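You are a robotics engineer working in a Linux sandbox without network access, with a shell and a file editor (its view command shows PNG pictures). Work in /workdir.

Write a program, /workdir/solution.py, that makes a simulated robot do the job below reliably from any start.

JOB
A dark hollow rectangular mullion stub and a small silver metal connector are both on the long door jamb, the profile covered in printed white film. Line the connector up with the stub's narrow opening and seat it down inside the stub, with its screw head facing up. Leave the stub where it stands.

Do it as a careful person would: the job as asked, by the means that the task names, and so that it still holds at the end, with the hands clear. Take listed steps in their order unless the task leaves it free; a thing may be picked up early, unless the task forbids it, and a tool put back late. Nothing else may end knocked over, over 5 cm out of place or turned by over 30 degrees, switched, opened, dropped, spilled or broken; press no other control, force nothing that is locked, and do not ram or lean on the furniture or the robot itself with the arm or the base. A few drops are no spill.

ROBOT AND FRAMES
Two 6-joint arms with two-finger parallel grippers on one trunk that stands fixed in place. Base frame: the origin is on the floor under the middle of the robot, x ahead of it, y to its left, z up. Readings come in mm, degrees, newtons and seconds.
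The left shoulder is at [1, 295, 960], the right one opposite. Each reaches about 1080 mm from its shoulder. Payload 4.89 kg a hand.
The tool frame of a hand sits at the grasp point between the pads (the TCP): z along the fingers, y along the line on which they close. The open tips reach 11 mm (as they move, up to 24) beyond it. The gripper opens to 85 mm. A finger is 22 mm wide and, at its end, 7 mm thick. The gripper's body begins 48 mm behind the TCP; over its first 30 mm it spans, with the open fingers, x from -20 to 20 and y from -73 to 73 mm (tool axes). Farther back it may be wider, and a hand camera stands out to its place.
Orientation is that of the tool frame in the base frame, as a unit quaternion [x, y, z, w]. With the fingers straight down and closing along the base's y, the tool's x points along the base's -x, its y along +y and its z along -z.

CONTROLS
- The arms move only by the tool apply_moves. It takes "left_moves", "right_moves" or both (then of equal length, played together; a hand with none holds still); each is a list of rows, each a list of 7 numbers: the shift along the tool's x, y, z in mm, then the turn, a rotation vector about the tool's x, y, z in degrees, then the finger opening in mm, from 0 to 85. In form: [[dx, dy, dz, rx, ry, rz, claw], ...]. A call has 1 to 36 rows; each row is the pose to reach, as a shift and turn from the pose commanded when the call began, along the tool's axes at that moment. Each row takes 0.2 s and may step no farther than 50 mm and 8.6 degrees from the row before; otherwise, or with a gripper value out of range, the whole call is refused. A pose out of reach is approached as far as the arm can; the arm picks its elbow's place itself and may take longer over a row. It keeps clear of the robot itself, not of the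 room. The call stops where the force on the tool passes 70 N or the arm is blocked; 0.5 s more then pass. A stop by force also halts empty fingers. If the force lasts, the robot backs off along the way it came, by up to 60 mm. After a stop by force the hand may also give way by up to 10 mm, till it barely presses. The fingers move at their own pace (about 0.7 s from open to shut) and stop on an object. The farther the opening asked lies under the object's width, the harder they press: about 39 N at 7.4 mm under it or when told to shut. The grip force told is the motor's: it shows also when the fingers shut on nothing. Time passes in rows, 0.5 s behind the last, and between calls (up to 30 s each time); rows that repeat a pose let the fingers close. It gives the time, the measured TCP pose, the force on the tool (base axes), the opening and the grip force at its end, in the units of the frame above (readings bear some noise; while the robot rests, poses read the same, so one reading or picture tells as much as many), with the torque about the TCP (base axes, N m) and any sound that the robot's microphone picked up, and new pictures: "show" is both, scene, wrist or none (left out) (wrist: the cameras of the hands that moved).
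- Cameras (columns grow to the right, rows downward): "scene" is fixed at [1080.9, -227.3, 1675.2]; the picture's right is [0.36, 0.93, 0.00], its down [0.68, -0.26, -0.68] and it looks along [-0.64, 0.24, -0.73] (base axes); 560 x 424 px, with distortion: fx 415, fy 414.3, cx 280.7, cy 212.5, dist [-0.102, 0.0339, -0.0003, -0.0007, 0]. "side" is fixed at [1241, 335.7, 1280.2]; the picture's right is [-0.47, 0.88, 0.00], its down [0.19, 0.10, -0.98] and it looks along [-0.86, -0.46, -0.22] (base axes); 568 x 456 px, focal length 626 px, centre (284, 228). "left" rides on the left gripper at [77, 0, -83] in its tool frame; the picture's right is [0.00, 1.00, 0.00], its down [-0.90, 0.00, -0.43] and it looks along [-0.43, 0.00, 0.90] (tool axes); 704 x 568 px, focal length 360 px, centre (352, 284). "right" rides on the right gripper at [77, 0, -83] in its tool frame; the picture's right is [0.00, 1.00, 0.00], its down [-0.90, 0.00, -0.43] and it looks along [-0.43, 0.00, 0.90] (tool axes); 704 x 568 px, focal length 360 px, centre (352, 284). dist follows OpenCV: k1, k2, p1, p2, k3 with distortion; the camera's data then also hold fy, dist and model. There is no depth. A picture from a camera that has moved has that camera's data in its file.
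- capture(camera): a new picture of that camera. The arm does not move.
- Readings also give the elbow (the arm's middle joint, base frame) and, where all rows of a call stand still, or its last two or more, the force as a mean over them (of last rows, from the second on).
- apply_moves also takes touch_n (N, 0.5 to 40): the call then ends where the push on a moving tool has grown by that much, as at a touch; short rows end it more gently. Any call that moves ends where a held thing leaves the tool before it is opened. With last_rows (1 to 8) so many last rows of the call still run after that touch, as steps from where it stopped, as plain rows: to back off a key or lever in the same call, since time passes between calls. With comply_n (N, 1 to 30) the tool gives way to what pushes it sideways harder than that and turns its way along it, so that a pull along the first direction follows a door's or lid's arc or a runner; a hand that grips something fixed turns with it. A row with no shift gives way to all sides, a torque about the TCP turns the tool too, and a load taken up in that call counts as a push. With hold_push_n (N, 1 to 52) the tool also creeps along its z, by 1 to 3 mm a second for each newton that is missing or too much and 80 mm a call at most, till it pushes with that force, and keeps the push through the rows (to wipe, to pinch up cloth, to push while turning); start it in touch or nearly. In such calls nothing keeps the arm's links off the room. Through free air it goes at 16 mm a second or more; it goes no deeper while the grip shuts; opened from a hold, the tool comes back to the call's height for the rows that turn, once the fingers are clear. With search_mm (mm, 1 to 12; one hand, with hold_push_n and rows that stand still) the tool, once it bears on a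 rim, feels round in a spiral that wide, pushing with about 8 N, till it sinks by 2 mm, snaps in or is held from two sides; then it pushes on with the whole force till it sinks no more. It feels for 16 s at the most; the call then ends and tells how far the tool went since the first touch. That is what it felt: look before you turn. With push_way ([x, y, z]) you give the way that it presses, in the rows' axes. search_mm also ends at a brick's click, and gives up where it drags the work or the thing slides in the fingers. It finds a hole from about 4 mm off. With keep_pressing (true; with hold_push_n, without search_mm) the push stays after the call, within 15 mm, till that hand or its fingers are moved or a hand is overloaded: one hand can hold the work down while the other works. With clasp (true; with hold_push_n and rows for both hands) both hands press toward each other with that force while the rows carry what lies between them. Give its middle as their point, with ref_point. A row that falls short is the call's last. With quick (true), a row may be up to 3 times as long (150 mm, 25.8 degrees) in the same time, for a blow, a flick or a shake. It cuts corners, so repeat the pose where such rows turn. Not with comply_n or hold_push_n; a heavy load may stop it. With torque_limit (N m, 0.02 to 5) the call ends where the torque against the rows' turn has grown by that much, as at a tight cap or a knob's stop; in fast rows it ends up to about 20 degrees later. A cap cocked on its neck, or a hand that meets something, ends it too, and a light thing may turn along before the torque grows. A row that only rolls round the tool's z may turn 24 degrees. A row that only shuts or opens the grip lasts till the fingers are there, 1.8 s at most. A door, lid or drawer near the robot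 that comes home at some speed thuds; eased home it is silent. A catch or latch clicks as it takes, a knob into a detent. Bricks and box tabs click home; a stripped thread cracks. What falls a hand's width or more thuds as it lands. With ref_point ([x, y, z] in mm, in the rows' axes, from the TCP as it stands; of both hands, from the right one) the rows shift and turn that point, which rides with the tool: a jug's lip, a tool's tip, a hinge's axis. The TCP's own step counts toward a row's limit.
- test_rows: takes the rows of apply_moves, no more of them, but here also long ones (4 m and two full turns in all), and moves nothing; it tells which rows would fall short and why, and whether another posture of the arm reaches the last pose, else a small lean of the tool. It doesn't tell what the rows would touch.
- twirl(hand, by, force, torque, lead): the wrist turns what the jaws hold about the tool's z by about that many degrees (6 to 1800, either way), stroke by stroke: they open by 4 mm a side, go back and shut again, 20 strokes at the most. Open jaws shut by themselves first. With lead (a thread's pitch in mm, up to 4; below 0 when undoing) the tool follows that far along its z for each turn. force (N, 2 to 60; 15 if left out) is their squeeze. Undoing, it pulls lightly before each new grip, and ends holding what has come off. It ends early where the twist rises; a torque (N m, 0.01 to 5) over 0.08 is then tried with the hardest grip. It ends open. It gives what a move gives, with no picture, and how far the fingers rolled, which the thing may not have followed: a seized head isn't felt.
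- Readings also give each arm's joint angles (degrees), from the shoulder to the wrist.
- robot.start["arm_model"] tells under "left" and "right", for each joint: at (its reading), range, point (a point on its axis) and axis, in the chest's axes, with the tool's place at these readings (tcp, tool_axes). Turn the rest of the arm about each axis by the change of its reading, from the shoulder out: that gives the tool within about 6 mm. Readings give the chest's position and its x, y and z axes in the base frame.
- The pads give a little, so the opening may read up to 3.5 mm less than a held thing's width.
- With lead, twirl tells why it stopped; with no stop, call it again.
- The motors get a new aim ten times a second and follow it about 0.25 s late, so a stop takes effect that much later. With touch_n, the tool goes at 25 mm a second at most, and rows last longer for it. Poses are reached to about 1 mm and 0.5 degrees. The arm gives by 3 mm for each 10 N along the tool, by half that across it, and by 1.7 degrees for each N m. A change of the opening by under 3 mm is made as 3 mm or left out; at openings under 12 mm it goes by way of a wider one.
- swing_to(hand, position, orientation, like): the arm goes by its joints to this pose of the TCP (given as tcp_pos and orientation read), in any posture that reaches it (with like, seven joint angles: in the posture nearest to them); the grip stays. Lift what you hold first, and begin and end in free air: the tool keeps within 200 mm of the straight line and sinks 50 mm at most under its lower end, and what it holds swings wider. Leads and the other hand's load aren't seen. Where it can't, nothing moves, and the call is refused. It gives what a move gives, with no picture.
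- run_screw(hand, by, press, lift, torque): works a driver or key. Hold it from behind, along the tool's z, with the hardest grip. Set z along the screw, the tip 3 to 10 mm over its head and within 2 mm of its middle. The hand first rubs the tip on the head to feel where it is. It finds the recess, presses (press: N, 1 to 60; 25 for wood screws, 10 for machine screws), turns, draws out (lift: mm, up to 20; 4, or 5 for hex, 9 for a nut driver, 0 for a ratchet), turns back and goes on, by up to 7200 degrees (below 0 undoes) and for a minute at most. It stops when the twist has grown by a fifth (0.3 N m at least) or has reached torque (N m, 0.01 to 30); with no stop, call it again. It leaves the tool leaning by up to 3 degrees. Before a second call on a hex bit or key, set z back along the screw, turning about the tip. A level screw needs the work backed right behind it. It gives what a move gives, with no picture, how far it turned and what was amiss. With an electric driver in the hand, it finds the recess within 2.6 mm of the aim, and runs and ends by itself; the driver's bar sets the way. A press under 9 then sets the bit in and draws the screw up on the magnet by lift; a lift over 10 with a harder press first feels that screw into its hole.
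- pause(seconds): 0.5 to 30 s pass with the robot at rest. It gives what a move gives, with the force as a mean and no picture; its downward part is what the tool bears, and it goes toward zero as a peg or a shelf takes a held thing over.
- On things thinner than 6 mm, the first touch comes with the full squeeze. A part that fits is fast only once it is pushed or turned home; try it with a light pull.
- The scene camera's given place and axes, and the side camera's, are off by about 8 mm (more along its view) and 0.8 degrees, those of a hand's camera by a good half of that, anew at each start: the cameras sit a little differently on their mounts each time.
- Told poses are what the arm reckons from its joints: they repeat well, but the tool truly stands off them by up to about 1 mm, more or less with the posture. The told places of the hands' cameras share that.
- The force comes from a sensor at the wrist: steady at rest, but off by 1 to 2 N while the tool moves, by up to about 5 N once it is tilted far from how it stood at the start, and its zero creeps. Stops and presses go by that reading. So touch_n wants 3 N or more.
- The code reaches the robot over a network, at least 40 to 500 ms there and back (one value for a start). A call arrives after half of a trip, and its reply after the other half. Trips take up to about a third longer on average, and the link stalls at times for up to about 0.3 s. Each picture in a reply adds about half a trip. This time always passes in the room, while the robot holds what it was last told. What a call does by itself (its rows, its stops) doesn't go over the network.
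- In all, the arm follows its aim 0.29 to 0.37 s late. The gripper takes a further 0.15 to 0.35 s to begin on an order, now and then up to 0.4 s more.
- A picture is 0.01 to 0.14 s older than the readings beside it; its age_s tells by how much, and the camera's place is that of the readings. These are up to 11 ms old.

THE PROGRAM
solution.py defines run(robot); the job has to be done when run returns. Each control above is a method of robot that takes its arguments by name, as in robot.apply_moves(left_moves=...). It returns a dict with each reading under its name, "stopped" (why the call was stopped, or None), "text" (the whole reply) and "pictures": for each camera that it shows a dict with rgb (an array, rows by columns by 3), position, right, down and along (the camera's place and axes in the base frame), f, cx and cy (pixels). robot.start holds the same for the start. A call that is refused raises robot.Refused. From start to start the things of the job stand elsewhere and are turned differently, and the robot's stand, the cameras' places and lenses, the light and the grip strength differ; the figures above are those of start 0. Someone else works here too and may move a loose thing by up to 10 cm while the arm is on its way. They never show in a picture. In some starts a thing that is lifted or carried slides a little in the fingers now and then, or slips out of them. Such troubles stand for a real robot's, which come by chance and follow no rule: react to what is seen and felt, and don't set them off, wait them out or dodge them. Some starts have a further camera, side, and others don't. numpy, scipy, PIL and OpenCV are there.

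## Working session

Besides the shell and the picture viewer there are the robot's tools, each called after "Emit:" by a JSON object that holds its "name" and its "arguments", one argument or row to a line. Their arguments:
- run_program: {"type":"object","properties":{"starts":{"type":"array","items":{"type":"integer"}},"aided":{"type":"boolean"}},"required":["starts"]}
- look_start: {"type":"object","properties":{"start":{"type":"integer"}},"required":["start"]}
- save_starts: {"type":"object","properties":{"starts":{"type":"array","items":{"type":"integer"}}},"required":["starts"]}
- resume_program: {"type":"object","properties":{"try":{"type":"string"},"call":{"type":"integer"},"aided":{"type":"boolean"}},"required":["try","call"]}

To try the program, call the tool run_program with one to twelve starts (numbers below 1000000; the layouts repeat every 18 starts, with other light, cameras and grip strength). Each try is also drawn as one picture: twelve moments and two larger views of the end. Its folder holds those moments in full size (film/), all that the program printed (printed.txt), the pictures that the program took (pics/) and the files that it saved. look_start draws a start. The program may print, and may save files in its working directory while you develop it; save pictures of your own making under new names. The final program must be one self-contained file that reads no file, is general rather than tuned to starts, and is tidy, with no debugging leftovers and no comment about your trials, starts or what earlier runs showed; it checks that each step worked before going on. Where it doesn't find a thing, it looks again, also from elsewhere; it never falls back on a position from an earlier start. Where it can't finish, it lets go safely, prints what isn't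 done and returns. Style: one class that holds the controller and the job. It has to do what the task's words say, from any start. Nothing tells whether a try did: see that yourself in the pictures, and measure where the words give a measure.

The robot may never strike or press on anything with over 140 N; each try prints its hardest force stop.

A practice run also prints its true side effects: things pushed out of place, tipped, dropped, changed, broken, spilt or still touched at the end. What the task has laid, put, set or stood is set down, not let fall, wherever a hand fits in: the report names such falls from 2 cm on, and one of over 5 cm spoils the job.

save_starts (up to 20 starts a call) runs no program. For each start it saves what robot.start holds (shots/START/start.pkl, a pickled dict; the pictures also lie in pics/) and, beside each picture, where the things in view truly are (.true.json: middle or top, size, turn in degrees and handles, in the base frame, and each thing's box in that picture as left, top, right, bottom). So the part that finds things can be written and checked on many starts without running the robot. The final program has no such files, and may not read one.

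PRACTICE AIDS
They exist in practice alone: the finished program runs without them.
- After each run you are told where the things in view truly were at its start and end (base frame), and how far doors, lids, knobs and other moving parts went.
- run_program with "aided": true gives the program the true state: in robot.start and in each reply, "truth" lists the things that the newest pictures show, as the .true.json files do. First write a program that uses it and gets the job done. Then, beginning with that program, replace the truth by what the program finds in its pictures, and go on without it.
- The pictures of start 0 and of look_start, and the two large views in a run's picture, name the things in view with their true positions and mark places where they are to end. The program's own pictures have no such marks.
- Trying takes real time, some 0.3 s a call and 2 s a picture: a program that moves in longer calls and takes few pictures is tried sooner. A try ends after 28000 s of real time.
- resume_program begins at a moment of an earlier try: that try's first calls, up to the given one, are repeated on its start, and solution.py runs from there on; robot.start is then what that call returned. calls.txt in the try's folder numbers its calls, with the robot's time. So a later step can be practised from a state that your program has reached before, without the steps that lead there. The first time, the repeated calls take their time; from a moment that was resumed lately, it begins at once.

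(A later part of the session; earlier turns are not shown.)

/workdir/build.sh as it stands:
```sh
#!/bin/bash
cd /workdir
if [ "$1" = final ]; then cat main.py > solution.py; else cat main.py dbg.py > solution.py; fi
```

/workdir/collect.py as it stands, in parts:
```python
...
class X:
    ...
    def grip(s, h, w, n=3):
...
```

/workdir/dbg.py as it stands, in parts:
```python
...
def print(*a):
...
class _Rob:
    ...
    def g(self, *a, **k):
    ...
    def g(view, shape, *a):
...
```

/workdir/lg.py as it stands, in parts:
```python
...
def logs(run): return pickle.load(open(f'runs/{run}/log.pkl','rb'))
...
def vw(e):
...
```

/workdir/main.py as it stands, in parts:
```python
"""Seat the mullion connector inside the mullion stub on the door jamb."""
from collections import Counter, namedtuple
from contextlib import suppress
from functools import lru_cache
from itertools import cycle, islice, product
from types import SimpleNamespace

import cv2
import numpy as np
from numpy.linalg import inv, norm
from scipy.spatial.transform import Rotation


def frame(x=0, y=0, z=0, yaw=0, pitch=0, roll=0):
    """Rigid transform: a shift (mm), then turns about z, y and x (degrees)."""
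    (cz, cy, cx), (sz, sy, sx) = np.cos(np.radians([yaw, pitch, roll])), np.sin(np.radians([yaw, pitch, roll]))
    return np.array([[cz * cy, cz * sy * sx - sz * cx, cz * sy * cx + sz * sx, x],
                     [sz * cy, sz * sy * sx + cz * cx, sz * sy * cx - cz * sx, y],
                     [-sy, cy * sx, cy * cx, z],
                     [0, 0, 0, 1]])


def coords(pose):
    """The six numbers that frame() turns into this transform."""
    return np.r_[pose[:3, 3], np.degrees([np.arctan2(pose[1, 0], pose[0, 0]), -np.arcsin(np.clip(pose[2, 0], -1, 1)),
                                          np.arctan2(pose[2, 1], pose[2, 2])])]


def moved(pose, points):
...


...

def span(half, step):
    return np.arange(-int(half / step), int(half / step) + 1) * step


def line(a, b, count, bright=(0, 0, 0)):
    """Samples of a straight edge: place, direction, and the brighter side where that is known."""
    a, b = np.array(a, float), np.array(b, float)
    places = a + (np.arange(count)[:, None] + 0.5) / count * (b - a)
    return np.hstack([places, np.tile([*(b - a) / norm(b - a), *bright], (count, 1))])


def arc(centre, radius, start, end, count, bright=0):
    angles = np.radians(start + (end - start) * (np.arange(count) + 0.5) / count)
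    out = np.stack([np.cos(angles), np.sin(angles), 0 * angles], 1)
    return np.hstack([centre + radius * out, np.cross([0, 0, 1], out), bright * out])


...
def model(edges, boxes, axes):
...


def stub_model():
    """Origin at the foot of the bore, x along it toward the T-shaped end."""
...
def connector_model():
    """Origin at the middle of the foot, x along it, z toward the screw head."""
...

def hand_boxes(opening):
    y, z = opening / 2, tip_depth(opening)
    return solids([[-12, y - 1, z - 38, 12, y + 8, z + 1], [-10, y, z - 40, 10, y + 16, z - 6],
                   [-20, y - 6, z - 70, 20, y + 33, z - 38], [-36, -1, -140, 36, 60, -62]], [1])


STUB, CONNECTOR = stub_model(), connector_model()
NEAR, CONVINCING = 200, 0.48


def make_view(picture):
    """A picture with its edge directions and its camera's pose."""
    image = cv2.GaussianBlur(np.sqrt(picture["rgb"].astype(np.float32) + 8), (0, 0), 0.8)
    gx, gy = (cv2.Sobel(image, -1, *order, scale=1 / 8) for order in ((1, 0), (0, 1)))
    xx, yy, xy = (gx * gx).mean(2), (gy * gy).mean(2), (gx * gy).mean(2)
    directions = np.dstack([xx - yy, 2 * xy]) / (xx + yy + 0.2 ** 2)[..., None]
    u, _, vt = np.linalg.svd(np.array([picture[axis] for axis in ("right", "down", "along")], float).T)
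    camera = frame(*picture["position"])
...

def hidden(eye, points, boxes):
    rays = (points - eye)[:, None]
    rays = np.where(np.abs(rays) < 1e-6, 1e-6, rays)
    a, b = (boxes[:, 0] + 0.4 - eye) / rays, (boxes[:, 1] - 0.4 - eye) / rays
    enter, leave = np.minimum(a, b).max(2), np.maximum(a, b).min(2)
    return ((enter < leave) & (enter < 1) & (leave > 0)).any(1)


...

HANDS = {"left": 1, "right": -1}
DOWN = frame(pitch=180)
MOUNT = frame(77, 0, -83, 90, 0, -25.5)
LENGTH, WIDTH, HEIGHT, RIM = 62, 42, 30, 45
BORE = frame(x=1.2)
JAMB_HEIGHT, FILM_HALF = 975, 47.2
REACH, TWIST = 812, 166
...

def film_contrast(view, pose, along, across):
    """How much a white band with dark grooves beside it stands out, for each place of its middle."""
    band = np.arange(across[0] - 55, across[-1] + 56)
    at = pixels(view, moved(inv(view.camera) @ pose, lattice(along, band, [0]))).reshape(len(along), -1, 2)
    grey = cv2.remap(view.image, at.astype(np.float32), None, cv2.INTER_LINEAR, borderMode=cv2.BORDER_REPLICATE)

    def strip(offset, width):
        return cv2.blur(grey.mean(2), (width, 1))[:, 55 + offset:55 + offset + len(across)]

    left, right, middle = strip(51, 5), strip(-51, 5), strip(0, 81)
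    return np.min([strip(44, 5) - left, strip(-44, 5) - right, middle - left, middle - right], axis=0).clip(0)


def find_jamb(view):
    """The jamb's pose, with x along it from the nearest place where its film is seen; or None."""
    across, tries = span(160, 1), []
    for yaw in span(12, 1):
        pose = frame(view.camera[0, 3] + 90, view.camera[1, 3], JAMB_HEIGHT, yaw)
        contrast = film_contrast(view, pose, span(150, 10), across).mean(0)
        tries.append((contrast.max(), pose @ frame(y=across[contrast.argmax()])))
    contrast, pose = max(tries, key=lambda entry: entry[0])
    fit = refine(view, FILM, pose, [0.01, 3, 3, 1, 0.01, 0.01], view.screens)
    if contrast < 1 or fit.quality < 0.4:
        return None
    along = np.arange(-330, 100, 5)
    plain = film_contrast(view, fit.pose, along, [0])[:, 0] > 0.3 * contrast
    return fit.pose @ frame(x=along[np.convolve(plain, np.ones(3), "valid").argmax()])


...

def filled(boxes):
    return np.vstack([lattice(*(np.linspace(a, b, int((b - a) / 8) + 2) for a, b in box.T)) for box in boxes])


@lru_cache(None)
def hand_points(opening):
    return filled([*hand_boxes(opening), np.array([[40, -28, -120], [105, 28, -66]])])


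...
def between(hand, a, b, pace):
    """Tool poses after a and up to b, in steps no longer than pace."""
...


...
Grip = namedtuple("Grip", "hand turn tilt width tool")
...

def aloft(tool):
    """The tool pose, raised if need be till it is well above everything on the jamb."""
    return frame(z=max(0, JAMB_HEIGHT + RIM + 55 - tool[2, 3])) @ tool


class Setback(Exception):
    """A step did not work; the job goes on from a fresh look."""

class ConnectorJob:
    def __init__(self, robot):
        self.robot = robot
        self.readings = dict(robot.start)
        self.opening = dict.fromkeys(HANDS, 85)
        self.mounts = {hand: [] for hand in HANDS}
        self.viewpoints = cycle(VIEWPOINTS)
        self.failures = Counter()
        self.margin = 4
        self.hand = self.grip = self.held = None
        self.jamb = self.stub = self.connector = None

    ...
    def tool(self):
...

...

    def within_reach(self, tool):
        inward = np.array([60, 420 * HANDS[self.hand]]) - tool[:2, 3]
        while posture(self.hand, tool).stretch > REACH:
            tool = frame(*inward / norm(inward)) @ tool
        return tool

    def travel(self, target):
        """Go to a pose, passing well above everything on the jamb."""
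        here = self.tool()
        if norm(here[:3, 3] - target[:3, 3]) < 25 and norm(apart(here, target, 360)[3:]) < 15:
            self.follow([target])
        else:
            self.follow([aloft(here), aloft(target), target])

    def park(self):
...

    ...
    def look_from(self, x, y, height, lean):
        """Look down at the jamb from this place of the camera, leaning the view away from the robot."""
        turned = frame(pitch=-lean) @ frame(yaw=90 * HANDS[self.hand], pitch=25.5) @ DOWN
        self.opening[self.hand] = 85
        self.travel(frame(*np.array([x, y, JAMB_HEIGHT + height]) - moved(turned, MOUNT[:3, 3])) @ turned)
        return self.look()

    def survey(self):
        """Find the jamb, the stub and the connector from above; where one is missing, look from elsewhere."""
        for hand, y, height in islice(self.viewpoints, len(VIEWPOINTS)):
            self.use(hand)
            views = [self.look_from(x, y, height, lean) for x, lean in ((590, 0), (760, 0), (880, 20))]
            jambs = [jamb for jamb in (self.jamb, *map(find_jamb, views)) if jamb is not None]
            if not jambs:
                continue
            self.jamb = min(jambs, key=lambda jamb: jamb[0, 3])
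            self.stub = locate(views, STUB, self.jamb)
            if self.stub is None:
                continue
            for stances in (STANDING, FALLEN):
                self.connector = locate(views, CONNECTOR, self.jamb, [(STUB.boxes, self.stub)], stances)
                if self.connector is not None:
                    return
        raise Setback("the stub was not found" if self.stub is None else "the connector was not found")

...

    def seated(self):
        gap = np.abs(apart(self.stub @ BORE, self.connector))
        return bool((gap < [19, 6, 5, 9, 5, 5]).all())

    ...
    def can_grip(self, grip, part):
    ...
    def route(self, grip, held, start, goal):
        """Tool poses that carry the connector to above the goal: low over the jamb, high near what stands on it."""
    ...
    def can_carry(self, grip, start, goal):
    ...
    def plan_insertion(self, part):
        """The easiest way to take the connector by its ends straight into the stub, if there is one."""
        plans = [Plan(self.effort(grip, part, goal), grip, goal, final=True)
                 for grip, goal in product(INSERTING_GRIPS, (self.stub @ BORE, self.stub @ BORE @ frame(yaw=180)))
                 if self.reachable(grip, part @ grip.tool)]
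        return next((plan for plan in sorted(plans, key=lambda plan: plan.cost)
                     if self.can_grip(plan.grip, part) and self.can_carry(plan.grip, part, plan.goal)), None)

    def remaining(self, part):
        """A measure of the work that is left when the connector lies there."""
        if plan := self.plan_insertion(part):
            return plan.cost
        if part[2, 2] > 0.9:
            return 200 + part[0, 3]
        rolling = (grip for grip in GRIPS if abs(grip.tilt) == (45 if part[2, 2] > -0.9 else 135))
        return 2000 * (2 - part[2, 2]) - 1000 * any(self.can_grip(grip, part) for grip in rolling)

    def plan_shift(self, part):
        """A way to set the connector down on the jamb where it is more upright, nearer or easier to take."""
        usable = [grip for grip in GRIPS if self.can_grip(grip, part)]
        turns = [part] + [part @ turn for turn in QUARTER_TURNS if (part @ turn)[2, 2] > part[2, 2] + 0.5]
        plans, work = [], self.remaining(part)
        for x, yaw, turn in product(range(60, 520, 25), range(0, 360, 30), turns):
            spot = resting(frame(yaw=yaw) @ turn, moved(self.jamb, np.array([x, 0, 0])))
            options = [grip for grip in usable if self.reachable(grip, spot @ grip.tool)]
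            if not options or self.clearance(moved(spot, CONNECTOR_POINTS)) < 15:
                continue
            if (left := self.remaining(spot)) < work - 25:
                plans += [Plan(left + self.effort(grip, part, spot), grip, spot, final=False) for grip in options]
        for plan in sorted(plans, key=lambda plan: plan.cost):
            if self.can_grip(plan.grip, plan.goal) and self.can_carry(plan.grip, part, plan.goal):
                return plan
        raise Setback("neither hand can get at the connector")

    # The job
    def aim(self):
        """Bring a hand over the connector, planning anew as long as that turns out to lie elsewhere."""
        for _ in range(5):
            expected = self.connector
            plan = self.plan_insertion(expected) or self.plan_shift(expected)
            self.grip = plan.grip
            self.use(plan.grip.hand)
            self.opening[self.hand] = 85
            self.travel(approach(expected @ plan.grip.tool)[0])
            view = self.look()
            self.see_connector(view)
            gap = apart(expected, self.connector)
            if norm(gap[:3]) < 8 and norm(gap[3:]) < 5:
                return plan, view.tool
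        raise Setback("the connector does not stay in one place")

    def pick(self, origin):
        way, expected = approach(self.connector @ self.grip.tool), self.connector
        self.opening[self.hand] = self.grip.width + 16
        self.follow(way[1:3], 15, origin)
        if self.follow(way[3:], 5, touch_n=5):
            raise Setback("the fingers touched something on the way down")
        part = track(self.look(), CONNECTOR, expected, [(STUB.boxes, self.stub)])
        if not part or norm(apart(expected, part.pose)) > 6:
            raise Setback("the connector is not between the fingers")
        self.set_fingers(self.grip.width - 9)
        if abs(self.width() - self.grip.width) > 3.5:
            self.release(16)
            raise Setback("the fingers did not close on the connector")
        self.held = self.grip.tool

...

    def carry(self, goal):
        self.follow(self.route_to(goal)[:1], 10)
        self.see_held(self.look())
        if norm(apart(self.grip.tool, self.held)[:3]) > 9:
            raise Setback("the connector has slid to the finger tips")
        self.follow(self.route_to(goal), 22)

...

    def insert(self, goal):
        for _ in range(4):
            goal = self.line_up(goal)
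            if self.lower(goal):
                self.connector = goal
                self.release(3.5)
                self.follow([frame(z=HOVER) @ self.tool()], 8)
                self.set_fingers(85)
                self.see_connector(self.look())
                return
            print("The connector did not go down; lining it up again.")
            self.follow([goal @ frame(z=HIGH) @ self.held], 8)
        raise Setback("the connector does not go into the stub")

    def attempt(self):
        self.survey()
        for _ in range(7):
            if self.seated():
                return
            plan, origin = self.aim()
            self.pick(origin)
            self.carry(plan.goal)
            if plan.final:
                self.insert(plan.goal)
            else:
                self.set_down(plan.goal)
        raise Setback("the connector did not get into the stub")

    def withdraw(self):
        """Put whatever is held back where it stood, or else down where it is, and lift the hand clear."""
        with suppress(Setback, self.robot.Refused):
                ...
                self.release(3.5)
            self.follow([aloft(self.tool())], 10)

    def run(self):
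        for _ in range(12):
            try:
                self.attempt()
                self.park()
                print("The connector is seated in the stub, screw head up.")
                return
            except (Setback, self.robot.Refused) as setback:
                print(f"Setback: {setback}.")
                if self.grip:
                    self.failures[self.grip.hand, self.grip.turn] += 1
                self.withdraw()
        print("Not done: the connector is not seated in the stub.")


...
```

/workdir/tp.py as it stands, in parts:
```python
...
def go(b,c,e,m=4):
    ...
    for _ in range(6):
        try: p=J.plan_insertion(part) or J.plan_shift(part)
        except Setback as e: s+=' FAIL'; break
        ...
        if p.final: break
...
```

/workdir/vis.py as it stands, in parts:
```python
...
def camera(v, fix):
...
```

```bash
cd /workdir && export OMP_NUM_THREADS=1; python - <<'E'
s=open('main.py').read()
def rep(a,b,n=1):
    global s
    assert s.count(a)==n,(s.count(a),a)
    s=s.replace(a,b)
rep("""    for yaw in span(12, 1):
        pose = frame(view.camera[0, 3] + 90, view.camera[1, 3], JAMB_HEIGHT, yaw)""","""    for yaw, rise in product(span(12, 1), span(40, 8)):
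        pose = frame(view.camera[0, 3] + 90, view.camera[1, 3], JAMB_HEIGHT + rise, yaw)""")
rep("[0.01, 3, 3, 1, 0.01, 0.01]","[0.01, 3, 8, 1, 0.01, 0.01]")
open('main.py','w').write(s)
E
cat > ev5.py <<'E'
from lg import *
rng=np.random.default_rng(0)
out=[]
for run in sorted(glob.glob('runs/01[1-6]*'))[int(sys.argv[1])::2]:
    L=logs(run[5:]); dz=rng.uniform(-30,30); row=[]; t0=time.process_time()
    for e in L[:3]:
        if e['tag']!='look_from': continue
        v=vw(e); v.camera=frame(z=dz)@v.camera; v.screens=[(b,frame(z=dz)@p) for b,p in v.screens]
        j=find_jamb(v); row.append(None if j is None else (round(j[0,3]),round(j[2,3]-dz-975,1)))
    print(run[5:],row,round(time.process_time()-t0,1))
E
(python ev5.py 0 > /tmp/b1.txt & python ev5.py 1 > /tmp/b2.txt; wait); cat /tmp/b1.txt /tmp/b2.txt | sed 's/np.float64//g'
```

```text
011_start1 [(593, (-1.5)), (578, (-1.4)), (728, (-0.8))] 5.2
011_start20 [(528, (0.3)), (569, (0.4)), (771, (0.3))] 5.1
011_start24 [(525, (0.7)), (530, (0.6)), (768, (0.6))] 5.2
011_start32 [(530, (1.2)), (529, (1.4)), (854, (1.0))] 5.3
011_start34 [(528, (0.8)), (528, (0.9)), (765, (0.4))] 5.2
012_start36 [(530, (0.6)), (630, (0.8)), (763, (0.1))] 5.2
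012_start38 [(529, (1.5)), (570, (1.6)), (771, (1.0))] 5.1
012_start40 [(551, (1.9)), (537, (1.4)), (769, (1.0))] 5.4
012_start42 [(529, (2.5)), (529, (2.7)), (769, (3.0))] 5.4
012_start44 [(527, (-0.6)), (527, (-1.0)), (758, (-0.5))] 5.3
012_start46 [(529, (1.3)), (529, (1.2)), (763, (1.4))] 5.0
013_start58 [(555, (1.9)), (539, (1.8)), (801, (1.2))] 4.8
013_start61 [(528, (1.3)), (518, (1.4)), (773, (1.3))] 4.9
013_start64 [(528, (0.5)), (522, (0.7)), (764, (0.8))] 4.9
013_start68 [(528, (-3.0)), (529, (-2.6)), (767, (-2.0))] 5.0
013_start79 [(560, (36.6)), (531, (0.5)), (773, (0.7))] 5.1
013_start82 [(528, (0.2)), (518, (0.7)), (768, (0.2))] 4.9
014_start0 [(523, (-0.4)), (623, (-0.2)), (764, (0.3))] 4.8
014_start12 [(527, (0.2)), (573, (0.0)), (798, (0.1))] 4.8
014_start22 [(555, (0.9)), (564, (1.3)), (771, (1.3))] 4.8
014_start27 [(530, (2.8)), (526, (-0.5)), (747, (-1.0))] 4.6
014_start30 [(527, (0.6)), (572, (0.4)), (796, (0.6))] 4.8
014_start6 [(528, (1.2)), (533, (1.7)), (768, (0.6))] 4.8
015_start1008 [(530, (0.4)), (621, (0.3)), (766, (0.1))] 4.8
015_start1010 [(529, (-1.0)), (568, (-1.2)), (798, (-1.3))] 4.9
015_start1012 [(547, (1.2)), (567, (1.0)), (770, (1.1))] 4.7
015_start1014 [(531, (1.7)), (536, (2.1)), (773, (1.5))] 4.8
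015_start1016 [(528, (-0.1)), (528, (-0.2)), (760, (-0.2))] 4.9
016_start1018 [(531, (1.4)), (522, (0.9)), (753, (0.9))] 4.9
016_start1020 [(528, (1.9)), (574, (1.9)), (798, (1.6))] 5.0
016_start1022 [(525, (-0.5)), (525, (-0.3)), (765, (-0.2))] 5.0
016_start1024 [(527, (-1.4)), (525, (-1.4)), (798, (-0.9))] 4.8
011_start12 [(528, (0.1)), (573, (0.3)), (798, (0.4))] 5.2
011_start23 [(528, (-0.2)), (667, (0.1)), (755, (0.2))] 4.9
011_start28 [(530, (0.2)), (531, (-0.3)), (800, (-0.6))] 5.1
011_start33 [(578, (2.2)), (665, (2.1)), (750, (2.5))] 5.3
011_start35 [(525, (2.1)), (670, (0.1)), (766, (-0.1))] 5.1
012_start37 [(577, (0.5)), (602, (0.4)), (731, (0.4))] 5.2
012_start39 [(604, (0.8)), (649, (0.6)), (738, (1.0))] 5.1
012_start41 [(531, (-1.0)), (669, (-1.0)), (750, (-0.5))] 5.4
012_start43 [(529, (-1.4)), (530, (-1.2)), (798, (-1.2))] 5.3
012_start45 [(527, (0.8)), (531, (1.1)), (789, (0.9))] 5.2
012_start47 [(531, (0.4)), (616, (-0.2)), (799, (-0.1))] 4.8
013_start60 [(530, (1.0)), (527, (1.1)), (766, (1.9))] 4.8
013_start63 [(531, (-0.3)), (520, (0.3)), (770, (0.2))] 4.8
013_start66 [(526, (0.2)), (571, (0.5)), (796, (0.2))] 4.8
013_start76 [(552, (-0.7)), (537, (-0.9)), (800, (-0.5))] 4.9
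013_start81 [(528, (-1.2)), (525, (-1.9)), (739, (-2.0))] 5.0
013_start86 [(530, (0.2)), (521, (0.9)), (764, (0.8))] 4.8
014_start10 [(528, (-0.0)), (524, (0.1)), (744, (0.0))] 4.7
014_start18 [(532, (-0.5)), (622, (-0.0)), (768, (-0.8))] 4.7
014_start24 [(525, (0.6)), (530, (0.6)), (769, (0.5))] 4.6
014_start28 [(530, (-0.2)), (530, (-0.0)), (771, (-0.8))] 4.5
014_start4 [(552, (0.4)), (567, (-0.0)), (768, (0.4))] 4.6
014_start9 [(532, (1.1)), (516, (0.4)), (798, (0.5))] 4.6
015_start1009 [(596, (1.7)), (605, (1.1)), (735, (1.6))] 4.8
015_start1011 [(605, (1.2)), (650, (0.9)), (741, (1.1))] 4.9
015_start1013 [(528, (0.2)), (668, (0.6)), (754, (0.5))] 4.7
015_start1015 [(529, (0.2)), (518, (-0.5)), (793, (0.2))] 4.6
016_start1017 [(527, (-1.0)), (522, (-0.8)), (773, (-0.8))] 4.9
016_start1019 [(530, (-0.4)), (614, (-0.1)), (767, (-0.1))] 4.9
016_start1021 [(566, (-14.6)), (580, (-0.3)), (757, (-0.7))] 4.8
016_start1023 [(577, (1.4)), (667, (1.2)), (757, (1.4))] 4.9
016_start1025 [(529, (-0.4)), (670, (-0.4)), (764, (-0.7))] 5.0
```

```bash
cd /workdir && export OMP_NUM_THREADS=1; python - <<'E'
s=open('main.py').read()
def rep(a,b,n=1):
    global s
    assert s.count(a)==n,(s.count(a),a)
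    s=s.replace(a,b)
rep("span(12, 1), span(40, 8)):\n        pose = frame(view.camera[0, 3] + 90, view.camera[1, 3], JAMB_HEIGHT + rise, yaw)","span(12, 1), span(30, 10)):\n        pose = frame(view.camera[0, 3] + 90, view.camera[1, 3], level + rise, yaw)")
rep('''def find_jamb(view):
    """The jamb's pose, with x along it from the nearest place where its film is seen; or None."""''','''def find_jamb(view, level):
    """The pose of the jamb's top at about this height, with x along it from where its film begins; or None."""''')
rep('''def aloft(tool):
    """The tool pose, raised if need be till it is well above everything on the jamb."""
    return frame(z=max(0, JAMB_HEIGHT + RIM + 55 - tool[2, 3])) @ tool


''','')
rep('''    def travel(self, target):
        """Go to a pose, passing well above everything on the jamb."""
''','''    def aloft(self, tool):
        """The tool pose, raised if need be till it is well above everything on the jamb."""
        return frame(z=max(0, self.level + RIM + 55 - tool[2, 3])) @ tool

    def travel(self, target):
''')
rep("[aloft(here), aloft(target), target]","[self.aloft(here), self.aloft(target), target]")
rep("[aloft(self.tool())]","[self.aloft(self.tool())]")
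rep("JAMB_HEIGHT, FILM_HALF = 975, 47.2","WORKING_HEIGHT, FILM_HALF = 975, 47.2")
rep("        self.margin = 4\n","        self.level, self.margin = WORKING_HEIGHT, 4\n")
rep('''        turned = frame(pitch=-lean) @ frame(yaw=90 * HANDS[self.hand], pitch=25.5) @ DOWN
        self.opening[self.hand] = 85
        self.travel(frame(*np.array([x, y, JAMB_HEIGHT + height]) - moved(turned, MOUNT[:3, 3])) @ turned)
''','''        turn = frame(pitch=-lean) @ frame(yaw=90 * HANDS[self.hand], pitch=25.5) @ DOWN
        self.opening[self.hand] = 85
        self.travel(frame(*np.array([x, y, self.level + height]) - moved(turn, MOUNT[:3, 3])) @ turn)
''')
rep('''            jambs = [jamb for jamb in (self.jamb, *map(find_jamb, views)) if jamb is not None]
            if not jambs:
                continue
            self.jamb = min(jambs, key=lambda jamb: jamb[0, 3])
''','''            jambs = [jamb for jamb in (self.jamb, *(find_jamb(view, self.level) for view in views)) if jamb is not None]
            if not jambs:
                continue
            self.level = sorted(jamb[2, 3] for jamb in jambs)[len(jambs) // 2]
            self.jamb = min((jamb for jamb in jambs if abs(jamb[2, 3] - self.level) < 4), key=lambda jamb: jamb[0, 3])
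''')
rep('''        raise Setback("the stub was not found" if self.stub is None else "the connector was not found")''','''        raise DeadEnd("the stub was not found" if self.stub is None else "the connector was not found")''')
rep('''

class ConnectorJob:
''','''

class DeadEnd(Setback):
    """The pictures show no way to go on."""


class ConnectorJob:
''')
rep('''        for plan in sorted(plans, key=lambda plan: plan.cost):
            if self.can_grip(plan.grip, plan.goal) and self.can_carry(plan.grip, part, plan.goal):
                return plan
        raise Setback("neither hand can get at the connector")
''','''        return next((plan for plan in sorted(plans, key=lambda plan: plan.cost)
                     if self.can_grip(plan.grip, plan.goal) and self.can_carry(plan.grip, part, plan.goal)), None)

    def plan_move(self, part):
        """The connector's next move; only if there is none with room to spare, one without."""
        for margin in (4, 0):
            self.margin = margin
            if plan := self.plan_insertion(part) or self.plan_shift(part):
                return plan
        raise DeadEnd("neither hand can get at the connector")
''')
rep("plan = self.plan_insertion(expected) or self.plan_shift(expected)","plan = self.plan_move(expected)")
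rep("self.level, self.margin = WORKING_HEIGHT, 4","self.level, self.margin = WORKING_HEIGHT, 0")
rep('''        for _ in range(12):
            try:
                self.attempt()
                self.park()
                print("The connector is seated in the stub, screw head up.")
                return
            except (Setback, self.robot.Refused) as setback:
                print(f"Setback: {setback}.")
                if self.grip:
                    self.failures[self.grip.hand, self.grip.turn] += 1
                self.withdraw()
''','''        patience = 12
        while patience > 0:
            try:
                self.attempt()
                self.park()
                print("The connector is seated in the stub, screw head up.")
                return
            except (Setback, self.robot.Refused) as setback:
                print(f"Setback: {setback}.")
                patience -= 4 if isinstance(setback, DeadEnd) else 1
                if self.grip:
                    self.failures[self.grip.hand, self.grip.turn] += 1
                self.withdraw()
''')
open('main.py','w').write(s)
s=open('tp.py').read()
s=s.replace("J.plan_insertion(part) or J.plan_shift(part)","J.plan_move(part)")
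open('tp.py','w').write(s)
E
awk 'length>120{print FILENAME": "FNR}' main.py; grep -n JAMB_HEIGHT main.py; python tp.py t; ./build.sh
```

```text
main.py: 635
runs/014_start10  FAIL 0.4
runs/014_start22  | r42/0/0 -> [722.  -8.   0.] up0 | r42/0/0 -> [724.  -1.   0.] up0 | r42/45/-45 -> [709.  -0. -62.] up1 | r62/0/0 -> [590.  10. -27.] up1 4.6
runs/014_start24  | l62/0/0 -> [806.  35. -12.] up0 | l62/55/-35 -> [809.  50. -42.] up1 | l62/5/5 -> [698.  60. -73.] up1 2.2
runs/014_start27  | r62/5/5 -> [674. -49.  94.] up0 | l62/45/-45 -> [609. -50. 154.] up1 | l62/0/0 -> [737. -35. 106.] up1 3.3
runs/014_start4  | r42/0/0 -> [722.  -8.   0.] up0 | r42/-35/55 -> [709.  -0. -62.] up1 | r62/0/0 -> [587.   5. -29.] up1 2.8
runs/014_start6  | l62/0/0 -> [808.  35.  -5.] up0 | l62/50/-40 -> [609.  50.  -5.] up1 | l62/0/0 -> [698.  60. -73.] up1 2.9
runs/014_start9  | l42/-35/55 -> [ 626.  -63. -121.] up0 | l42/-35/55 -> [659. -50.  59.] up1 | l62/0/0 -> [737. -35. 105.] up1 5.4
```

Emit:
{"name": "run_program", "arguments": {
  "starts": [1022,1040,1027,1033,1039,1042],
  "aided": true
}}

```text
start 1022: the program ran to its end; ended at 190 s after 84 calls; force stops 0; side effects: none; picture: runs/019_start1022/film.png
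truly, at the start (base frame, mm): mullion connector middle [960.0, 79.0, 990.0], turned -83.0 degrees; short mullion stub bore top [840.0, 60.0, 975.0], turned -156.0 degrees; jamb end channel middle [524.0, 48.0, 959.0], slid to 7.0 (shut 0.0, open 20.0); driver bit middle [533.0, -327.0, 810.0], turned 4.0 degrees; driver bit middle [534.0, -337.0, 810.0], turned 4.0 degrees
truly, at the end (base frame, mm): mullion connector middle [839.0, 60.0, 990.0], turned -156.0 degrees; short mullion stub bore top [838.0, 59.0, 975.0], turned -156.0 degrees
truly, parts that move: jamb end channel slides from 0 (shut) to 20 (open) mm: 7 at the start, 7 to 7 on the way, 7 at the end; first connector near cheek slides from 0 (shut) to 3 (open) mm: 3.2 at the start, 3.2 to 3.2 on the way, 3.2 at the end; first connector screw turns from 0 (shut) to 1800 (open) degrees: 1800 at the start, 1800 to 1800 on the way, 1800 at the end; first connector far cheek slides from 0 (shut) to 3 (open) mm: 3.2 at the start, 3.2 to 3.2 on the way, 3.2 at the end
Setback: the connector slipped out of the fingers.
The connector is seated in the stub, screw head up.

start 1040: the program ran to its end; ended at 114 s after 60 calls; force stops 0; side effects: none; picture: runs/019_start1040/film.png
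truly, at the start (base frame, mm): mullion connector middle [960.0, 79.0, 990.0], turned -83.0 degrees; short mullion stub bore top [840.0, 59.0, 975.0], turned -156.0 degrees; jamb end channel middle [524.0, 48.0, 959.0], slid to 7.0 (shut 0.0, open 20.0)
truly, at the end (base frame, mm): mullion connector middle [839.0, 59.0, 990.0], turned 24.0 degrees; short mullion stub bore top [840.0, 59.0, 975.0], turned -156.0 degrees
truly, parts that move: jamb end channel slides from 0 (shut) to 20 (open) mm: 7 at the start, 7 to 7 on the way, 7 at the end; first connector near cheek slides from 0 (shut) to 3 (open) mm: 3.2 at the start, 3.2 to 3.2 on the way, 3.2 at the end; first connector screw turns from 0 (shut) to 1800 (open) degrees: 1800 at the start, 1800 to 1800 on the way, 1800 at the end; first connector far cheek slides from 0 (shut) to 3 (open) mm: 3.2 at the start, 3.2 to 3.2 on the way, 3.2 at the end
The connector is seated in the stub, screw head up.

start 1027: the program ran to its end; ended at 122 s after 59 calls; force stops 0; side effects: none; picture: runs/019_start1027/film.png
truly, at the start (base frame, mm): mullion connector middle [991.0, 3.0, 990.0], turned 43.0 degrees; short mullion stub bore top [650.0, -30.0, 975.0], turned 180.0 degrees; short mullion stub middle [646.0, -30.0, 997.0], turned 180.0 degrees; jamb end channel middle [574.0, -2.0, 959.0], slid to 7.0 (shut 0.0, open 20.0)
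truly, at the end (base frame, mm): mullion connector middle [649.0, -30.0, 990.0], turned 0.0 degrees; short mullion stub bore top [649.0, -30.0, 975.0], turned 180.0 degrees
truly, parts that move: jamb end channel slides from 0 (shut) to 20 (open) mm: 7 at the start, 7 to 7 on the way, 7 at the end; first connector far cheek slides from 0 (shut) to 3 (open) mm: 3.2 at the start, 3.2 to 3.2 on the way, 3.2 at the end; first connector screw turns from 0 (shut) to 1800 (open) degrees: 1800 at the start, 1800 to 1800 on the way, 1800 at the end; first connector near cheek slides from 0 (shut) to 3 (open) mm: 3.2 at the start, 3.2 to 3.2 on the way, 3.2 at the end
The connector is seated in the stub, screw head up.

start 1033: the program ran to its end; ended at 112 s after 57 calls; force stops 0; side effects: none; picture: runs/019_start1033/film.png
truly, at the start (base frame, mm): mullion connector middle [902.0, -39.0, 990.0], turned -157.0 degrees; short mullion stub bore top [747.0, -52.0, 975.0], turned 84.0 degrees; jamb end channel middle [524.0, -52.0, 959.0], slid to 7.0 (shut 0.0, open 20.0); short mullion stub middle [747.0, -48.0, 997.0], turned 84.0 degrees
truly, at the end (base frame, mm): mullion connector middle [746.0, -51.0, 990.0], turned -96.0 degrees; short mullion stub bore top [746.0, -51.0, 975.0], turned 84.0 degrees
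truly, parts that move: jamb end channel slides from 0 (shut) to 20 (open) mm: 7 at the start, 7 to 7 on the way, 7 at the end; first connector screw turns from 0 (shut) to 1800 (open) degrees: 1800 at the start, 1800 to 1800 on the way, 1800 at the end; first connector near cheek slides from 0 (shut) to 3 (open) mm: 3.2 at the start, 3.2 to 3.2 on the way, 3.2 at the end; first connector far cheek slides from 0 (shut) to 3 (open) mm: 3.2 at the start, 3.2 to 3.2 on the way, 3.2 at the end; first connector screw shank slides from 0 (shut) to 4 (open) mm: 4 at the start, 4 to 4 on the way, 4 at the end
The connector is seated in the stub, screw head up.

start 1039: the program ran to its end; ended at 169 s after 83 calls; force stops 0; side effects: none; picture: runs/019_start1039/film.png
truly, at the start (base frame, mm): mullion connector middle [940.0, 3.0, 990.0], turned -85.0 degrees; short mullion stub bore top [703.0, 18.0, 975.0], turned 1.0 degrees; jamb end channel middle [574.0, -2.0, 959.0], slid to 7.0 (shut 0.0, open 20.0); short mullion stub middle [707.0, 18.0, 997.0], turned 1.0 degrees
truly, at the end (base frame, mm): mullion connector middle [704.0, 17.0, 990.0], turned 1.0 degrees; short mullion stub bore top [703.0, 18.0, 975.0], turned 1.0 degrees
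truly, parts that move: jamb end channel slides from 0 (shut) to 20 (open) mm: 7 at the start, 7 to 7 on the way, 7 at the end; first connector near cheek slides from 0 (shut) to 3 (open) mm: 3.2 at the start, 3.2 to 3.2 on the way, 3.2 at the end; first connector screw turns from 0 (shut) to 1800 (open) degrees: 1800 at the start, 1800 to 1800 on the way, 1800 at the end; first connector far cheek slides from 0 (shut) to 3 (open) mm: 3.2 at the start, 3.2 to 3.2 on the way, 3.2 at the end
Setback: the connector slipped out of the fingers.
The connector is seated in the stub, screw head up.

start 1042: the program ran to its end; ended at 127 s after 57 calls; force stops 0; side effects: none; picture: runs/019_start1042/film.png
truly, at the start (base frame, mm): mullion connector middle [968.0, 10.0, 990.0], turned 103.0 degrees; jamb end channel middle [524.0, -2.0, 959.0], slid to 7.0 (shut 0.0, open 20.0); short mullion stub middle [644.0, 5.0, 997.0], turned 7.0 degrees
truly, at the end (base frame, mm): mullion connector middle [641.0, 5.0, 990.0], turned -172.0 degrees; short mullion stub bore top [640.0, 4.0, 975.0], turned 7.0 degrees
truly, parts that move: jamb end channel slides from 0 (shut) to 20 (open) mm: 7 at the start, 7 to 7 on the way, 7 at the end; first connector far cheek slides from 0 (shut) to 3 (open) mm: 3.2 at the start, 3.2 to 3.2 on the way, 3.2 at the end; first connector screw turns from 0 (shut) to 1800 (open) degrees: 1800 at the start, 1800 to 1800 on the way, 1800 at the end; first connector near cheek slides from 0 (shut) to 3 (open) mm: 3.2 at the start, 3.2 to 3.2 on the way, 3.2 at the end
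The connector is seated in the stub, screw head up.
```

```bash
cd /workdir && python st.py 019 | cut -c1-400; grep -E "plan|moved|stopped|Set|held|lowered" runs/019_start1022/dbg.txt | cut -c1-200; grep -E "plan|moved|left the|Set|held" runs/019_start1039/dbg.txt | cut -c1-200
```

```text
start1022 q 0.68 0.65 l62/25 SLIDE@set_down [-0.2 -0.7 -5.4] l62/10 row5 SLIP l62/10 . . [call 78 apply_moves: short mullion stub bore moved [ 840.   60.  975. -156.    0.] -> [ 838.   59.  975. -156.    0.]] OK [-1.4 -0.6 -1.1 -0.2] t 190.2 cpu 29
start1027 q 0.74 0.67 l62/40 l62/0 SLIDE@line_up [-0.1 -0.2 -2.8] . . OK [-1.2  0.4 -0.9  0.1] t 122.0 cpu 15
start1033 q 0.77 0.55 r42/-15 r62/15 . . OK [-0.8  0.2 -0.6  0.4] t 112.1 cpu 15
start1039 q 0.54 0.62 l62/30 l62/10 row15 SLIP l62/0 . . OK [ 0.2 -1.7  1.6  0.6] t 169.1 cpu 38
start1040 q 0.66 0.65 l62/25 l62/10 . . OK [-0.1 -0.6 -0.9  0.4] t 113.8 cpu 18
start1042 q 0.68 0.65 l62/40 l62/0 . . OK [-0.   0.2 -0.9  0.3] t 126.5 cpu 15
plan left 62 fetch [90. 25.] [709.8  51.5 975.1 156.9] t 52.3
   5 carry held [-0.3 -0.5 -0.8 -0.1  0.1  0.2] err [ 0.5 -1.5 -2.5  0.4 -0.1  0.7]
   6 set_down held [-0.2 -0.7 -5.4  0.1  0.1 -0.4] err [ 0.4 -1.  -1.6  0.   0.3 -0.7]
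   [call 30 stopped: stopped in row 17 (left hand): the force on the tool changed by as much as was asked; the ]
lowered True [-0.7 -0.5 -1.   0.2  0.  -0.2] [0.4, -0.3, -0.1] t 75.4
   [call 31 apply_moves: mullion connector moved [711.  53. 991. -23.   2.] -> [711.  53. 990. -23.   0.]]
plan left 62 final [-90.  10.] [ 838.    60.7  973.5 -156.1] t 91.5
   [call 43 stopped: stopped in row 5 (left hand): the held thing left the tool; the commanded pose is now the ]
Setback: the connector slipped out of the fingers.
plan left 62 final [90. 10.] [837.9  59.7 975.1  24.2] t 140.5
   14 carry held [ 0.1 -0.5 -1.1 -0.1 -0.  -0.2] err [-0.3 -0.5  0.8 -0.4 -0.4 -0. ]
   15 line_up held [ 0.  -0.3 -1.3 -0.2  0.1  0.3] err [ 0.5 -0.4  0.4  0.2 -0.2  0.3]
   16 line_up held [ 0.1 -0.3 -1.2 -0.1  0.   0.3] err [ 0.2 -0.2  0.2 -0.1 -0.1 -0.2]
   [call 77 stopped: stopped in row 14 (left hand): the force on the tool changed by as much as was asked; the ]
lowered True [ 0.6  0.1  0.7 -0.2 -0.1 -0.2] [-1.3, 0.3, 1.5] t 174.8
   [call 78 apply_moves: short mullion stub bore moved [ 840.   60.  975. -156.    0.] -> [ 838.   59.  975. -156.    0.]]
plan left 62 fetch [90. 30.] [813.6  -1.  976.5  95.5] t 47.8
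   5 carry held [-0.1 -0.3  0.3  0.1  0.1  0.3] err [-0.2 -0.5 -1.5  0.3 -0.1  0.5]
   6 set_down held [-0.1 -0.4  0.5  0.1  0.1  0.2] err [ 0.5 -0.7 -1.7  0.2  0.1  0. ]
plan left 62 final [90. 10.] [ 703.9   17.6  975.  -178.6] t 72.6
   9 carry held [-0.  -0.2  0.7  0.3  0.  -0.1] err [-0.4 -0.1 -0.8  0.3  0.1 -0.4]
   [call 44 stopped: stopped in row 15 (left hand): the held thing left the tool; the commanded pose is now the]
Setback: the connector slipped out of the fingers.
plan left 62 final [-90.  -0.] [ 703.9   18.3  975.7 -178.5] t 133.4
   15 carry held [ 0.  -1.1  1.1 -0.   0.   0. ] err [-0.8  0.8 -0.1  0.1 -0.2 -0.1]
   16 line_up held [-0.  -1.1  1.2 -0.   0.2 -0.1] err [-0.6  0.6 -0.1  0.3  0.1 -0. ]
   17 line_up held [-0.1 -1.2  1.2 -0.   0.2 -0.2] err [ 0.7  0.8 -0.5  0.4  0.1 -0.1]
```

```bash
cd /workdir && sed -n '/plan left 62 final \[90. 10/,/plan left 62 final \[-90/p' runs/019_start1039/dbg.txt | cut -c1-200; sed -n 38,50p runs/019_start1039/calls.txt; python - <<'E'
from lg import *
L=logs('019_start1039'); e=L[9]
J=ConnectorJob(type('R',(),{'start':{}})); J.hand='left'; J.stub=e['stub']; J.jamb=e['jamb']; g=Grip(**e['grip'])
goal=frame(703.9,17.6,975,-178.6)
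way=J.route(g,g.tool,frame(z=22)@e['conn'],goal); o=e['tool']
rows=[t for a,b in zip([o,*way],way) for t in between('left',a,b,22)]
for i,t in enumerate(rows): print(i+1,coords(t@inv(g.tool))[:4])
E
```

```text
plan left 62 final [90. 10.] [ 703.9   17.6  975.  -178.6] t 72.6
   8 pick track conn 0.67 1.00 [813.7  -0.6 975.   95.7] err [-0.4 -0.2  0.   0.7]
   9 carry held [-0.  -0.2  0.7  0.3  0.  -0.1] err [-0.4 -0.1 -0.8  0.3  0.1 -0.4]
   [call 44 stopped: stopped in row 15 (left hand): the held thing left the tool; the commanded pose is now the]
Setback: the connector slipped out of the fingers.
   10 look_from search stub 0.52 1.00 [702.7  18.3 975.7   1.5] err [-0.3  0.3  0.7  0.5]
   11 look_from search stub 0.57 1.00 [703.2  18.3 974.5   1.5] err [ 0.2  0.3 -0.5  0.5]
   10 look_from search conn 0.68 0.89 [ 745.8   11.1 1020.5  146.6] err [-0.2 -0.   0.5  0.6]
   10 look_from search conn 0.53 0.98 [ 531.9   31.3 1010.2  178.2] err [-188.8 -102.9   -9.8   32.2]
   10 look_from search conn 0.58 1.00 [ 561.4   26.8 1011.9   -5.5] err [-161.8  -90.1   -8.1   28.5]
   10 look_from search conn 0.61 0.74 [693.2  25.4 998.1   1.3] err [-51.8 -17.6 -21.9  35.3]
   11 look_from search conn 0.73 0.99 [ 746.8   10.9 1018.6  146.2] err [ 0.7  0.4 -1.4  0.2]
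   11 look_from search conn 0.56 0.91 [ 737.5   -2.2 1007.7 -104.6] err [  0.3 -15.7 -12.3 -70.6]
   11 look_from search conn 0.61 0.95 [ 752.8   20.6 1009.    77.8] err [  0.2  11.8 -11.  -68.2]
   11 look_from search conn 0.58 0.88 [ 750.6   -0.1 1005.1  146.6] err [ 10.   -6.6 -14.9   0.6]
   12 look_from search conn 0.49 0.96 [1228.1   29.6 1008.   102.9] err [389.3 285.  -12.  -43.1]
   12 look_from search conn 0.52 1.00 [1001.5   34.5 1006.6    0. ] err [198.7 162.4 -13.4  34. ]
seated False [ 42.7  -8.5  42.9 -35.3] stub [702.7  18.3 975.7   1.5] jamb [578.6  -1.1 976.5   0. ]
   13 aim track stub 0.54 1.00 [703.3  18.3 973.9   1.3] err [ 0.3  0.3 -1.1  0.3]
   13 aim track conn 0.62 1.00 [ 746.8   10.9 1019.7  146. ] err [ 0.7  0.4 -0.3  0. ]
plan left 62 final [-90.  -0.] [ 703.9   18.3  975.7 -178.5] t 133.4
38 77.9 s pause
39 78.1 s capture
40 80.2 s apply_moves
41 81.6 s apply_moves
42 82.8 s pause
43 82.9 s capture
44 86.9 s apply_moves
45 88.8 s apply_moves
46 89.8 s apply_moves
47 94.3 s apply_moves
48 98.1 s apply_moves
49 100.6 s apply_moves
50 101.8 s pause
1 [813.52  -0.74 996.72  95.45]
2 [806.75   0.46 996.72 100.82]
3 [ 803.35    1.06 1018.22  103.5 ]
4 [ 799.96    1.66 1039.72  106.19]
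5 [ 793.16    2.85 1039.72  111.56]
6 [ 786.34    4.04 1039.72  116.94]
7 [ 779.52    5.23 1039.72  122.31]
8 [ 772.68    6.4  1039.72  127.68]
9 [ 765.83    7.57 1039.72  133.05]
10 [ 758.98    8.73 1039.72  138.42]
11 [ 752.11    9.88 1039.72  143.8 ]
12 [ 745.24   11.02 1039.72  149.17]
13 [ 738.36   12.15 1039.72  154.54]
14 [ 731.47   13.26 1039.72  159.91]
15 [ 724.58   14.36 1039.72  165.28]
16 [ 717.69   15.46 1039.72  170.66]
17 [ 710.8    16.53 1039.72  176.03]
18 [ 703.9    17.6  1039.72 -178.6 ]
```

```bash
cd /workdir && cp main.py main_v5.py && python - <<'E'
s=open('main.py').read()
def rep(a,b,n=1):
    global s
    assert s.count(a)==n,(s.count(a),a)
    s=s.replace(a,b)
rep('''"""Seat the mullion connector inside the mullion stub on the door jamb."""
''','''"""Seat the mullion connector inside the mullion stub on the door jamb.

The hand cameras find the jamb, the stub and the connector by fitting edge models to their pictures. A hand takes
the connector by its ends, lines it up over the stub's bore by sight and lowers it till it touches. A connector that
lies too far out or has tipped over is first set down where it can be taken like that.

Lengths are in mm and angles in degrees; poses are 4 x 4 transforms in the base frame.
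"""
''')
# constants gathered at the top
rep('''STUB, CONNECTOR = stub_model(), connector_model()
NEAR, CONVINCING = 200, 0.48


''','''STUB, CONNECTOR = stub_model(), connector_model()
FILM = model([line((-200, FILM_HALF, 0), (200, FILM_HALF, 0), 60, (0, -1, 0))], [], [1])
STUB_BULK = np.array([[-56, -27.1, 0], [62.2, 27.1, RIM]])
BORE = frame(x=1.2)                  # the middle of the bore in the stub's frame
DOWN = frame(pitch=180)              # a tool with its fingers straight down
MOUNT = frame(77, 0, -83, 90, 0, -25.5)  # a hand's camera in its tool frame


# Finding things in pictures

''')
a=s.index('HANDS = {"left": 1'); b=s.index('def film_contrast')
s=s[:a]+s[b:]
rep('''from scipy.spatial.transform import Rotation


''','''from scipy.spatial.transform import Rotation

HANDS = {"left": 1, "right": -1}     # the sign of y on each hand's side
LENGTH, WIDTH, HEIGHT = 62, 42, 30   # of the connector
RIM = 45                             # height of the stub
FILM_HALF = 47.2                     # half the width of the film on the jamb
WORKING_HEIGHT = 975                 # about where to look for the jamb's top
REACH, TWIST = 812, 166              # most stretch of an arm, most turn of its last joint
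LOW, HIGH = 22, RIM + 20             # how high the connector is carried over the jamb and over the stub
HOVER = 65                           # how far above its grip a hand stops to look
NEAR = 200                           # closer to the camera than this, edges are sought in a wider strip
CONVINCING = 0.48                    # least quality of a fit that counts as seeing a thing
VIEWPOINTS = [("right", -35, 260), ("left", 35, 260), ("right", -70, 200), ("left", 70, 200)]  # hand, y, height


# Geometry

''')
rep('''def line(a, b, count''','''# Models of the things: samples of their edges, and boxes that hide what lies behind them

def line(a, b, count''')
rep('''def filled(boxes):
''','''# The arms and their grips

def filled(boxes):
    """Points all through these boxes."""
''')
rep('''def hand_points(opening):
''','''def hand_points(opening):
    """Points all through a hand and its camera, in the tool frame."""
''')
rep('''def hand_boxes(opening):
''','''def hand_boxes(opening):
    """The fingers, their links and the gripper's body, in the tool frame."""
''')
rep('''def hidden(eye, points, boxes):
''','''def hidden(eye, points, boxes):
    """Which of the points lie behind a box, seen from the eye."""
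''')
rep('''def span(half, step):
''','''def span(half, step):
    """Evenly spaced values from -half to half, with 0 among them."""
''')
rep('''def arc(centre, radius, start, end, count, bright=0):
''','''def arc(centre, radius, start, end, count, bright=0):
    """Samples of a level round edge, like those of line()."""
''')
rep('''            jambs = [jamb for jamb in (self.jamb, *(find_jamb(view, self.level) for view in views)) if jamb is not None]
            if not jambs:
''','''            sightings = [self.jamb, *(find_jamb(view, self.level) for view in views)]
            jambs = [jamb for jamb in sightings if jamb is not None]
            if not jambs:
''')
rep('''class ConnectorJob:
    def __init__(self, robot):
        self.robot = robot
        self.readings = dict(robot.start)
        self.opening = dict.fromkeys(HANDS, 85)
        self.mounts = {hand: [] for hand in HANDS}
        self.viewpoints = cycle(VIEWPOINTS)
        self.failures = Counter()
        self.level, self.margin = WORKING_HEIGHT, 0
        self.hand = self.grip = self.held = None
        self.jamb = self.stub = self.connector = None
''','''class ConnectorJob:
    """Controls the robot and does the job."""

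    def __init__(self, robot):
        self.robot = robot
        self.readings = dict(robot.start)
        self.opening = dict.fromkeys(HANDS, 85)
        self.mounts = {hand: [] for hand in HANDS}  # measurements of how each hand's camera sits
        self.viewpoints = cycle(VIEWPOINTS)
        self.failures = Counter()                   # setbacks with each kind of grip
        self.level = WORKING_HEIGHT                 # height of the jamb's top
        self.margin = 0                             # room that a plan leaves to obstacles and the arm's limits
        self.hand = self.grip = None
        self.held = None                            # the tool's pose in the connector's frame while it holds it
        self.jamb = self.stub = self.connector = None
''')
rep('''    def within_reach(self, tool):
''','''    def within_reach(self, tool):
        """The tool pose, drawn toward the shoulder if it would overstretch the arm."""
''')
rep('''    def pick(self, origin):
''','''    def pick(self, origin):
        """Go down round the connector, see that it is between the fingers and grip it."""
''')
rep('''    def carry(self, goal):
''','''    def carry(self, goal):
        """Lift the connector, see that it sits well in the fingers and take it to above the goal."""
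''')
rep('''    def insert(self, goal):
''','''    def insert(self, goal):
        """Lower the connector into the bore, let go and look at how it stands there."""
''')
rep('''    def attempt(self):
''','''    def attempt(self):
        """From a fresh look on, move the connector till it is seen seated."""
''')
rep('''    def seated(self):
''','''    def seated(self):
        """Whether the connector was last seen upright at the foot of the bore and in line with it."""
''')
open('main.py','w').write(s)
E
awk 'length>120{print FILENAME": "FNR}' main.py; sed -n 1,40p main.py; sed -n '/^STUB, CONNECTOR/,/^def make_view/p' main.py; sed -n '/^def refine/,/^def film_contrast/p' main.py | tail -8; wc -l main.py; python - <<'E'
import ast,re
src=open('/workdir/main.py').read(); t=ast.parse(src)
names=set()
for n in ast.walk(t):
    if isinstance(n,(ast.FunctionDef,ast.ClassDef)): names.add(n.name)
    if isinstance(n,ast.Name) and isinstance(n.ctx,ast.Store): names.add(n.id)
    if isinstance(n,ast.alias): names.add(n.asname or n.name)
print([n for n in names if len(re.findall(r'\b'+n+r'\b',src))<2])
E
```

```text
main.py: 666
"""Seat the mullion connector inside the mullion stub on the door jamb.

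The hand cameras find the jamb, the stub and the connector by fitting edge models to their pictures. A hand takes
the connector by its ends, lines it up over the stub's bore by sight and lowers it till it touches. A connector that
lies too far out or has tipped over is first set down where it can be taken like that.

Lengths are in mm and angles in degrees; poses are 4 x 4 transforms in the base frame.
"""
from collections import Counter, namedtuple
from contextlib import suppress
from functools import lru_cache
from itertools import cycle, islice, product
from types import SimpleNamespace

import cv2
import numpy as np
from numpy.linalg import inv, norm
from scipy.spatial.transform import Rotation

HANDS = {"left": 1, "right": -1}     # the sign of y on each hand's side
LENGTH, WIDTH, HEIGHT = 62, 42, 30   # of the connector
RIM = 45                             # height of the stub
FILM_HALF = 47.2                     # half the width of the film on the jamb
WORKING_HEIGHT = 975                 # about where to look for the jamb's top
REACH, TWIST = 812, 166              # most stretch of an arm, most turn of its last joint
LOW, HIGH = 22, RIM + 20             # how high the connector is carried over the jamb and over the stub
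HOVER = 65                           # how far above its grip a hand stops to look
NEAR = 200                           # closer to the camera than this, edges are sought in a wider strip
CONVINCING = 0.48                    # least quality of a fit that counts as seeing a thing
VIEWPOINTS = [("right", -35, 260), ("left", 35, 260), ("right", -70, 200), ("left", 70, 200)]  # hand, y, height


# Geometry

def frame(x=0, y=0, z=0, yaw=0, pitch=0, roll=0):
    """Rigid transform: a shift (mm), then turns about z, y and x (degrees)."""
    (cz, cy, cx), (sz, sy, sx) = np.cos(np.radians([yaw, pitch, roll])), np.sin(np.radians([yaw, pitch, roll]))
    return np.array([[cz * cy, cz * sy * sx - sz * cx, cz * sy * cx + sz * sx, x],
                     [sz * cy, sz * sy * sx + cz * cx, sz * sy * cx - cz * sx, y],
                     [-sy, cy * sx, cy * cx, z],
STUB, CONNECTOR = stub_model(), connector_model()
FILM = model([line((-200, FILM_HALF, 0), (200, FILM_HALF, 0), 60, (0, -1, 0))], [], [1])
STUB_BULK = np.array([[-56, -27.1, 0], [62.2, 27.1, RIM]])
BORE = frame(x=1.2)                  # the middle of the bore in the stub's frame
DOWN = frame(pitch=180)              # a tool with its fingers straight down
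MOUNT = frame(77, 0, -83, 90, 0, -25.5)  # a hand's camera in its tool frame


# Finding things in pictures

def make_view(picture):
            step = np.linalg.solve(slopes.T @ (slopes * weight[:, None]) + np.diag(spread ** -2),
                                   slopes.T @ (weight * offset) - change / spread ** 2)
        change += step
    return SimpleNamespace(pose=pose @ frame(*change), quality=score.mean(), count=len(score),
                           share=edge.seen.sum() / outline(view, shape, pose).facing.sum())


def film_contrast(view, pose, along, across):
870 main.py
['__init__']
```

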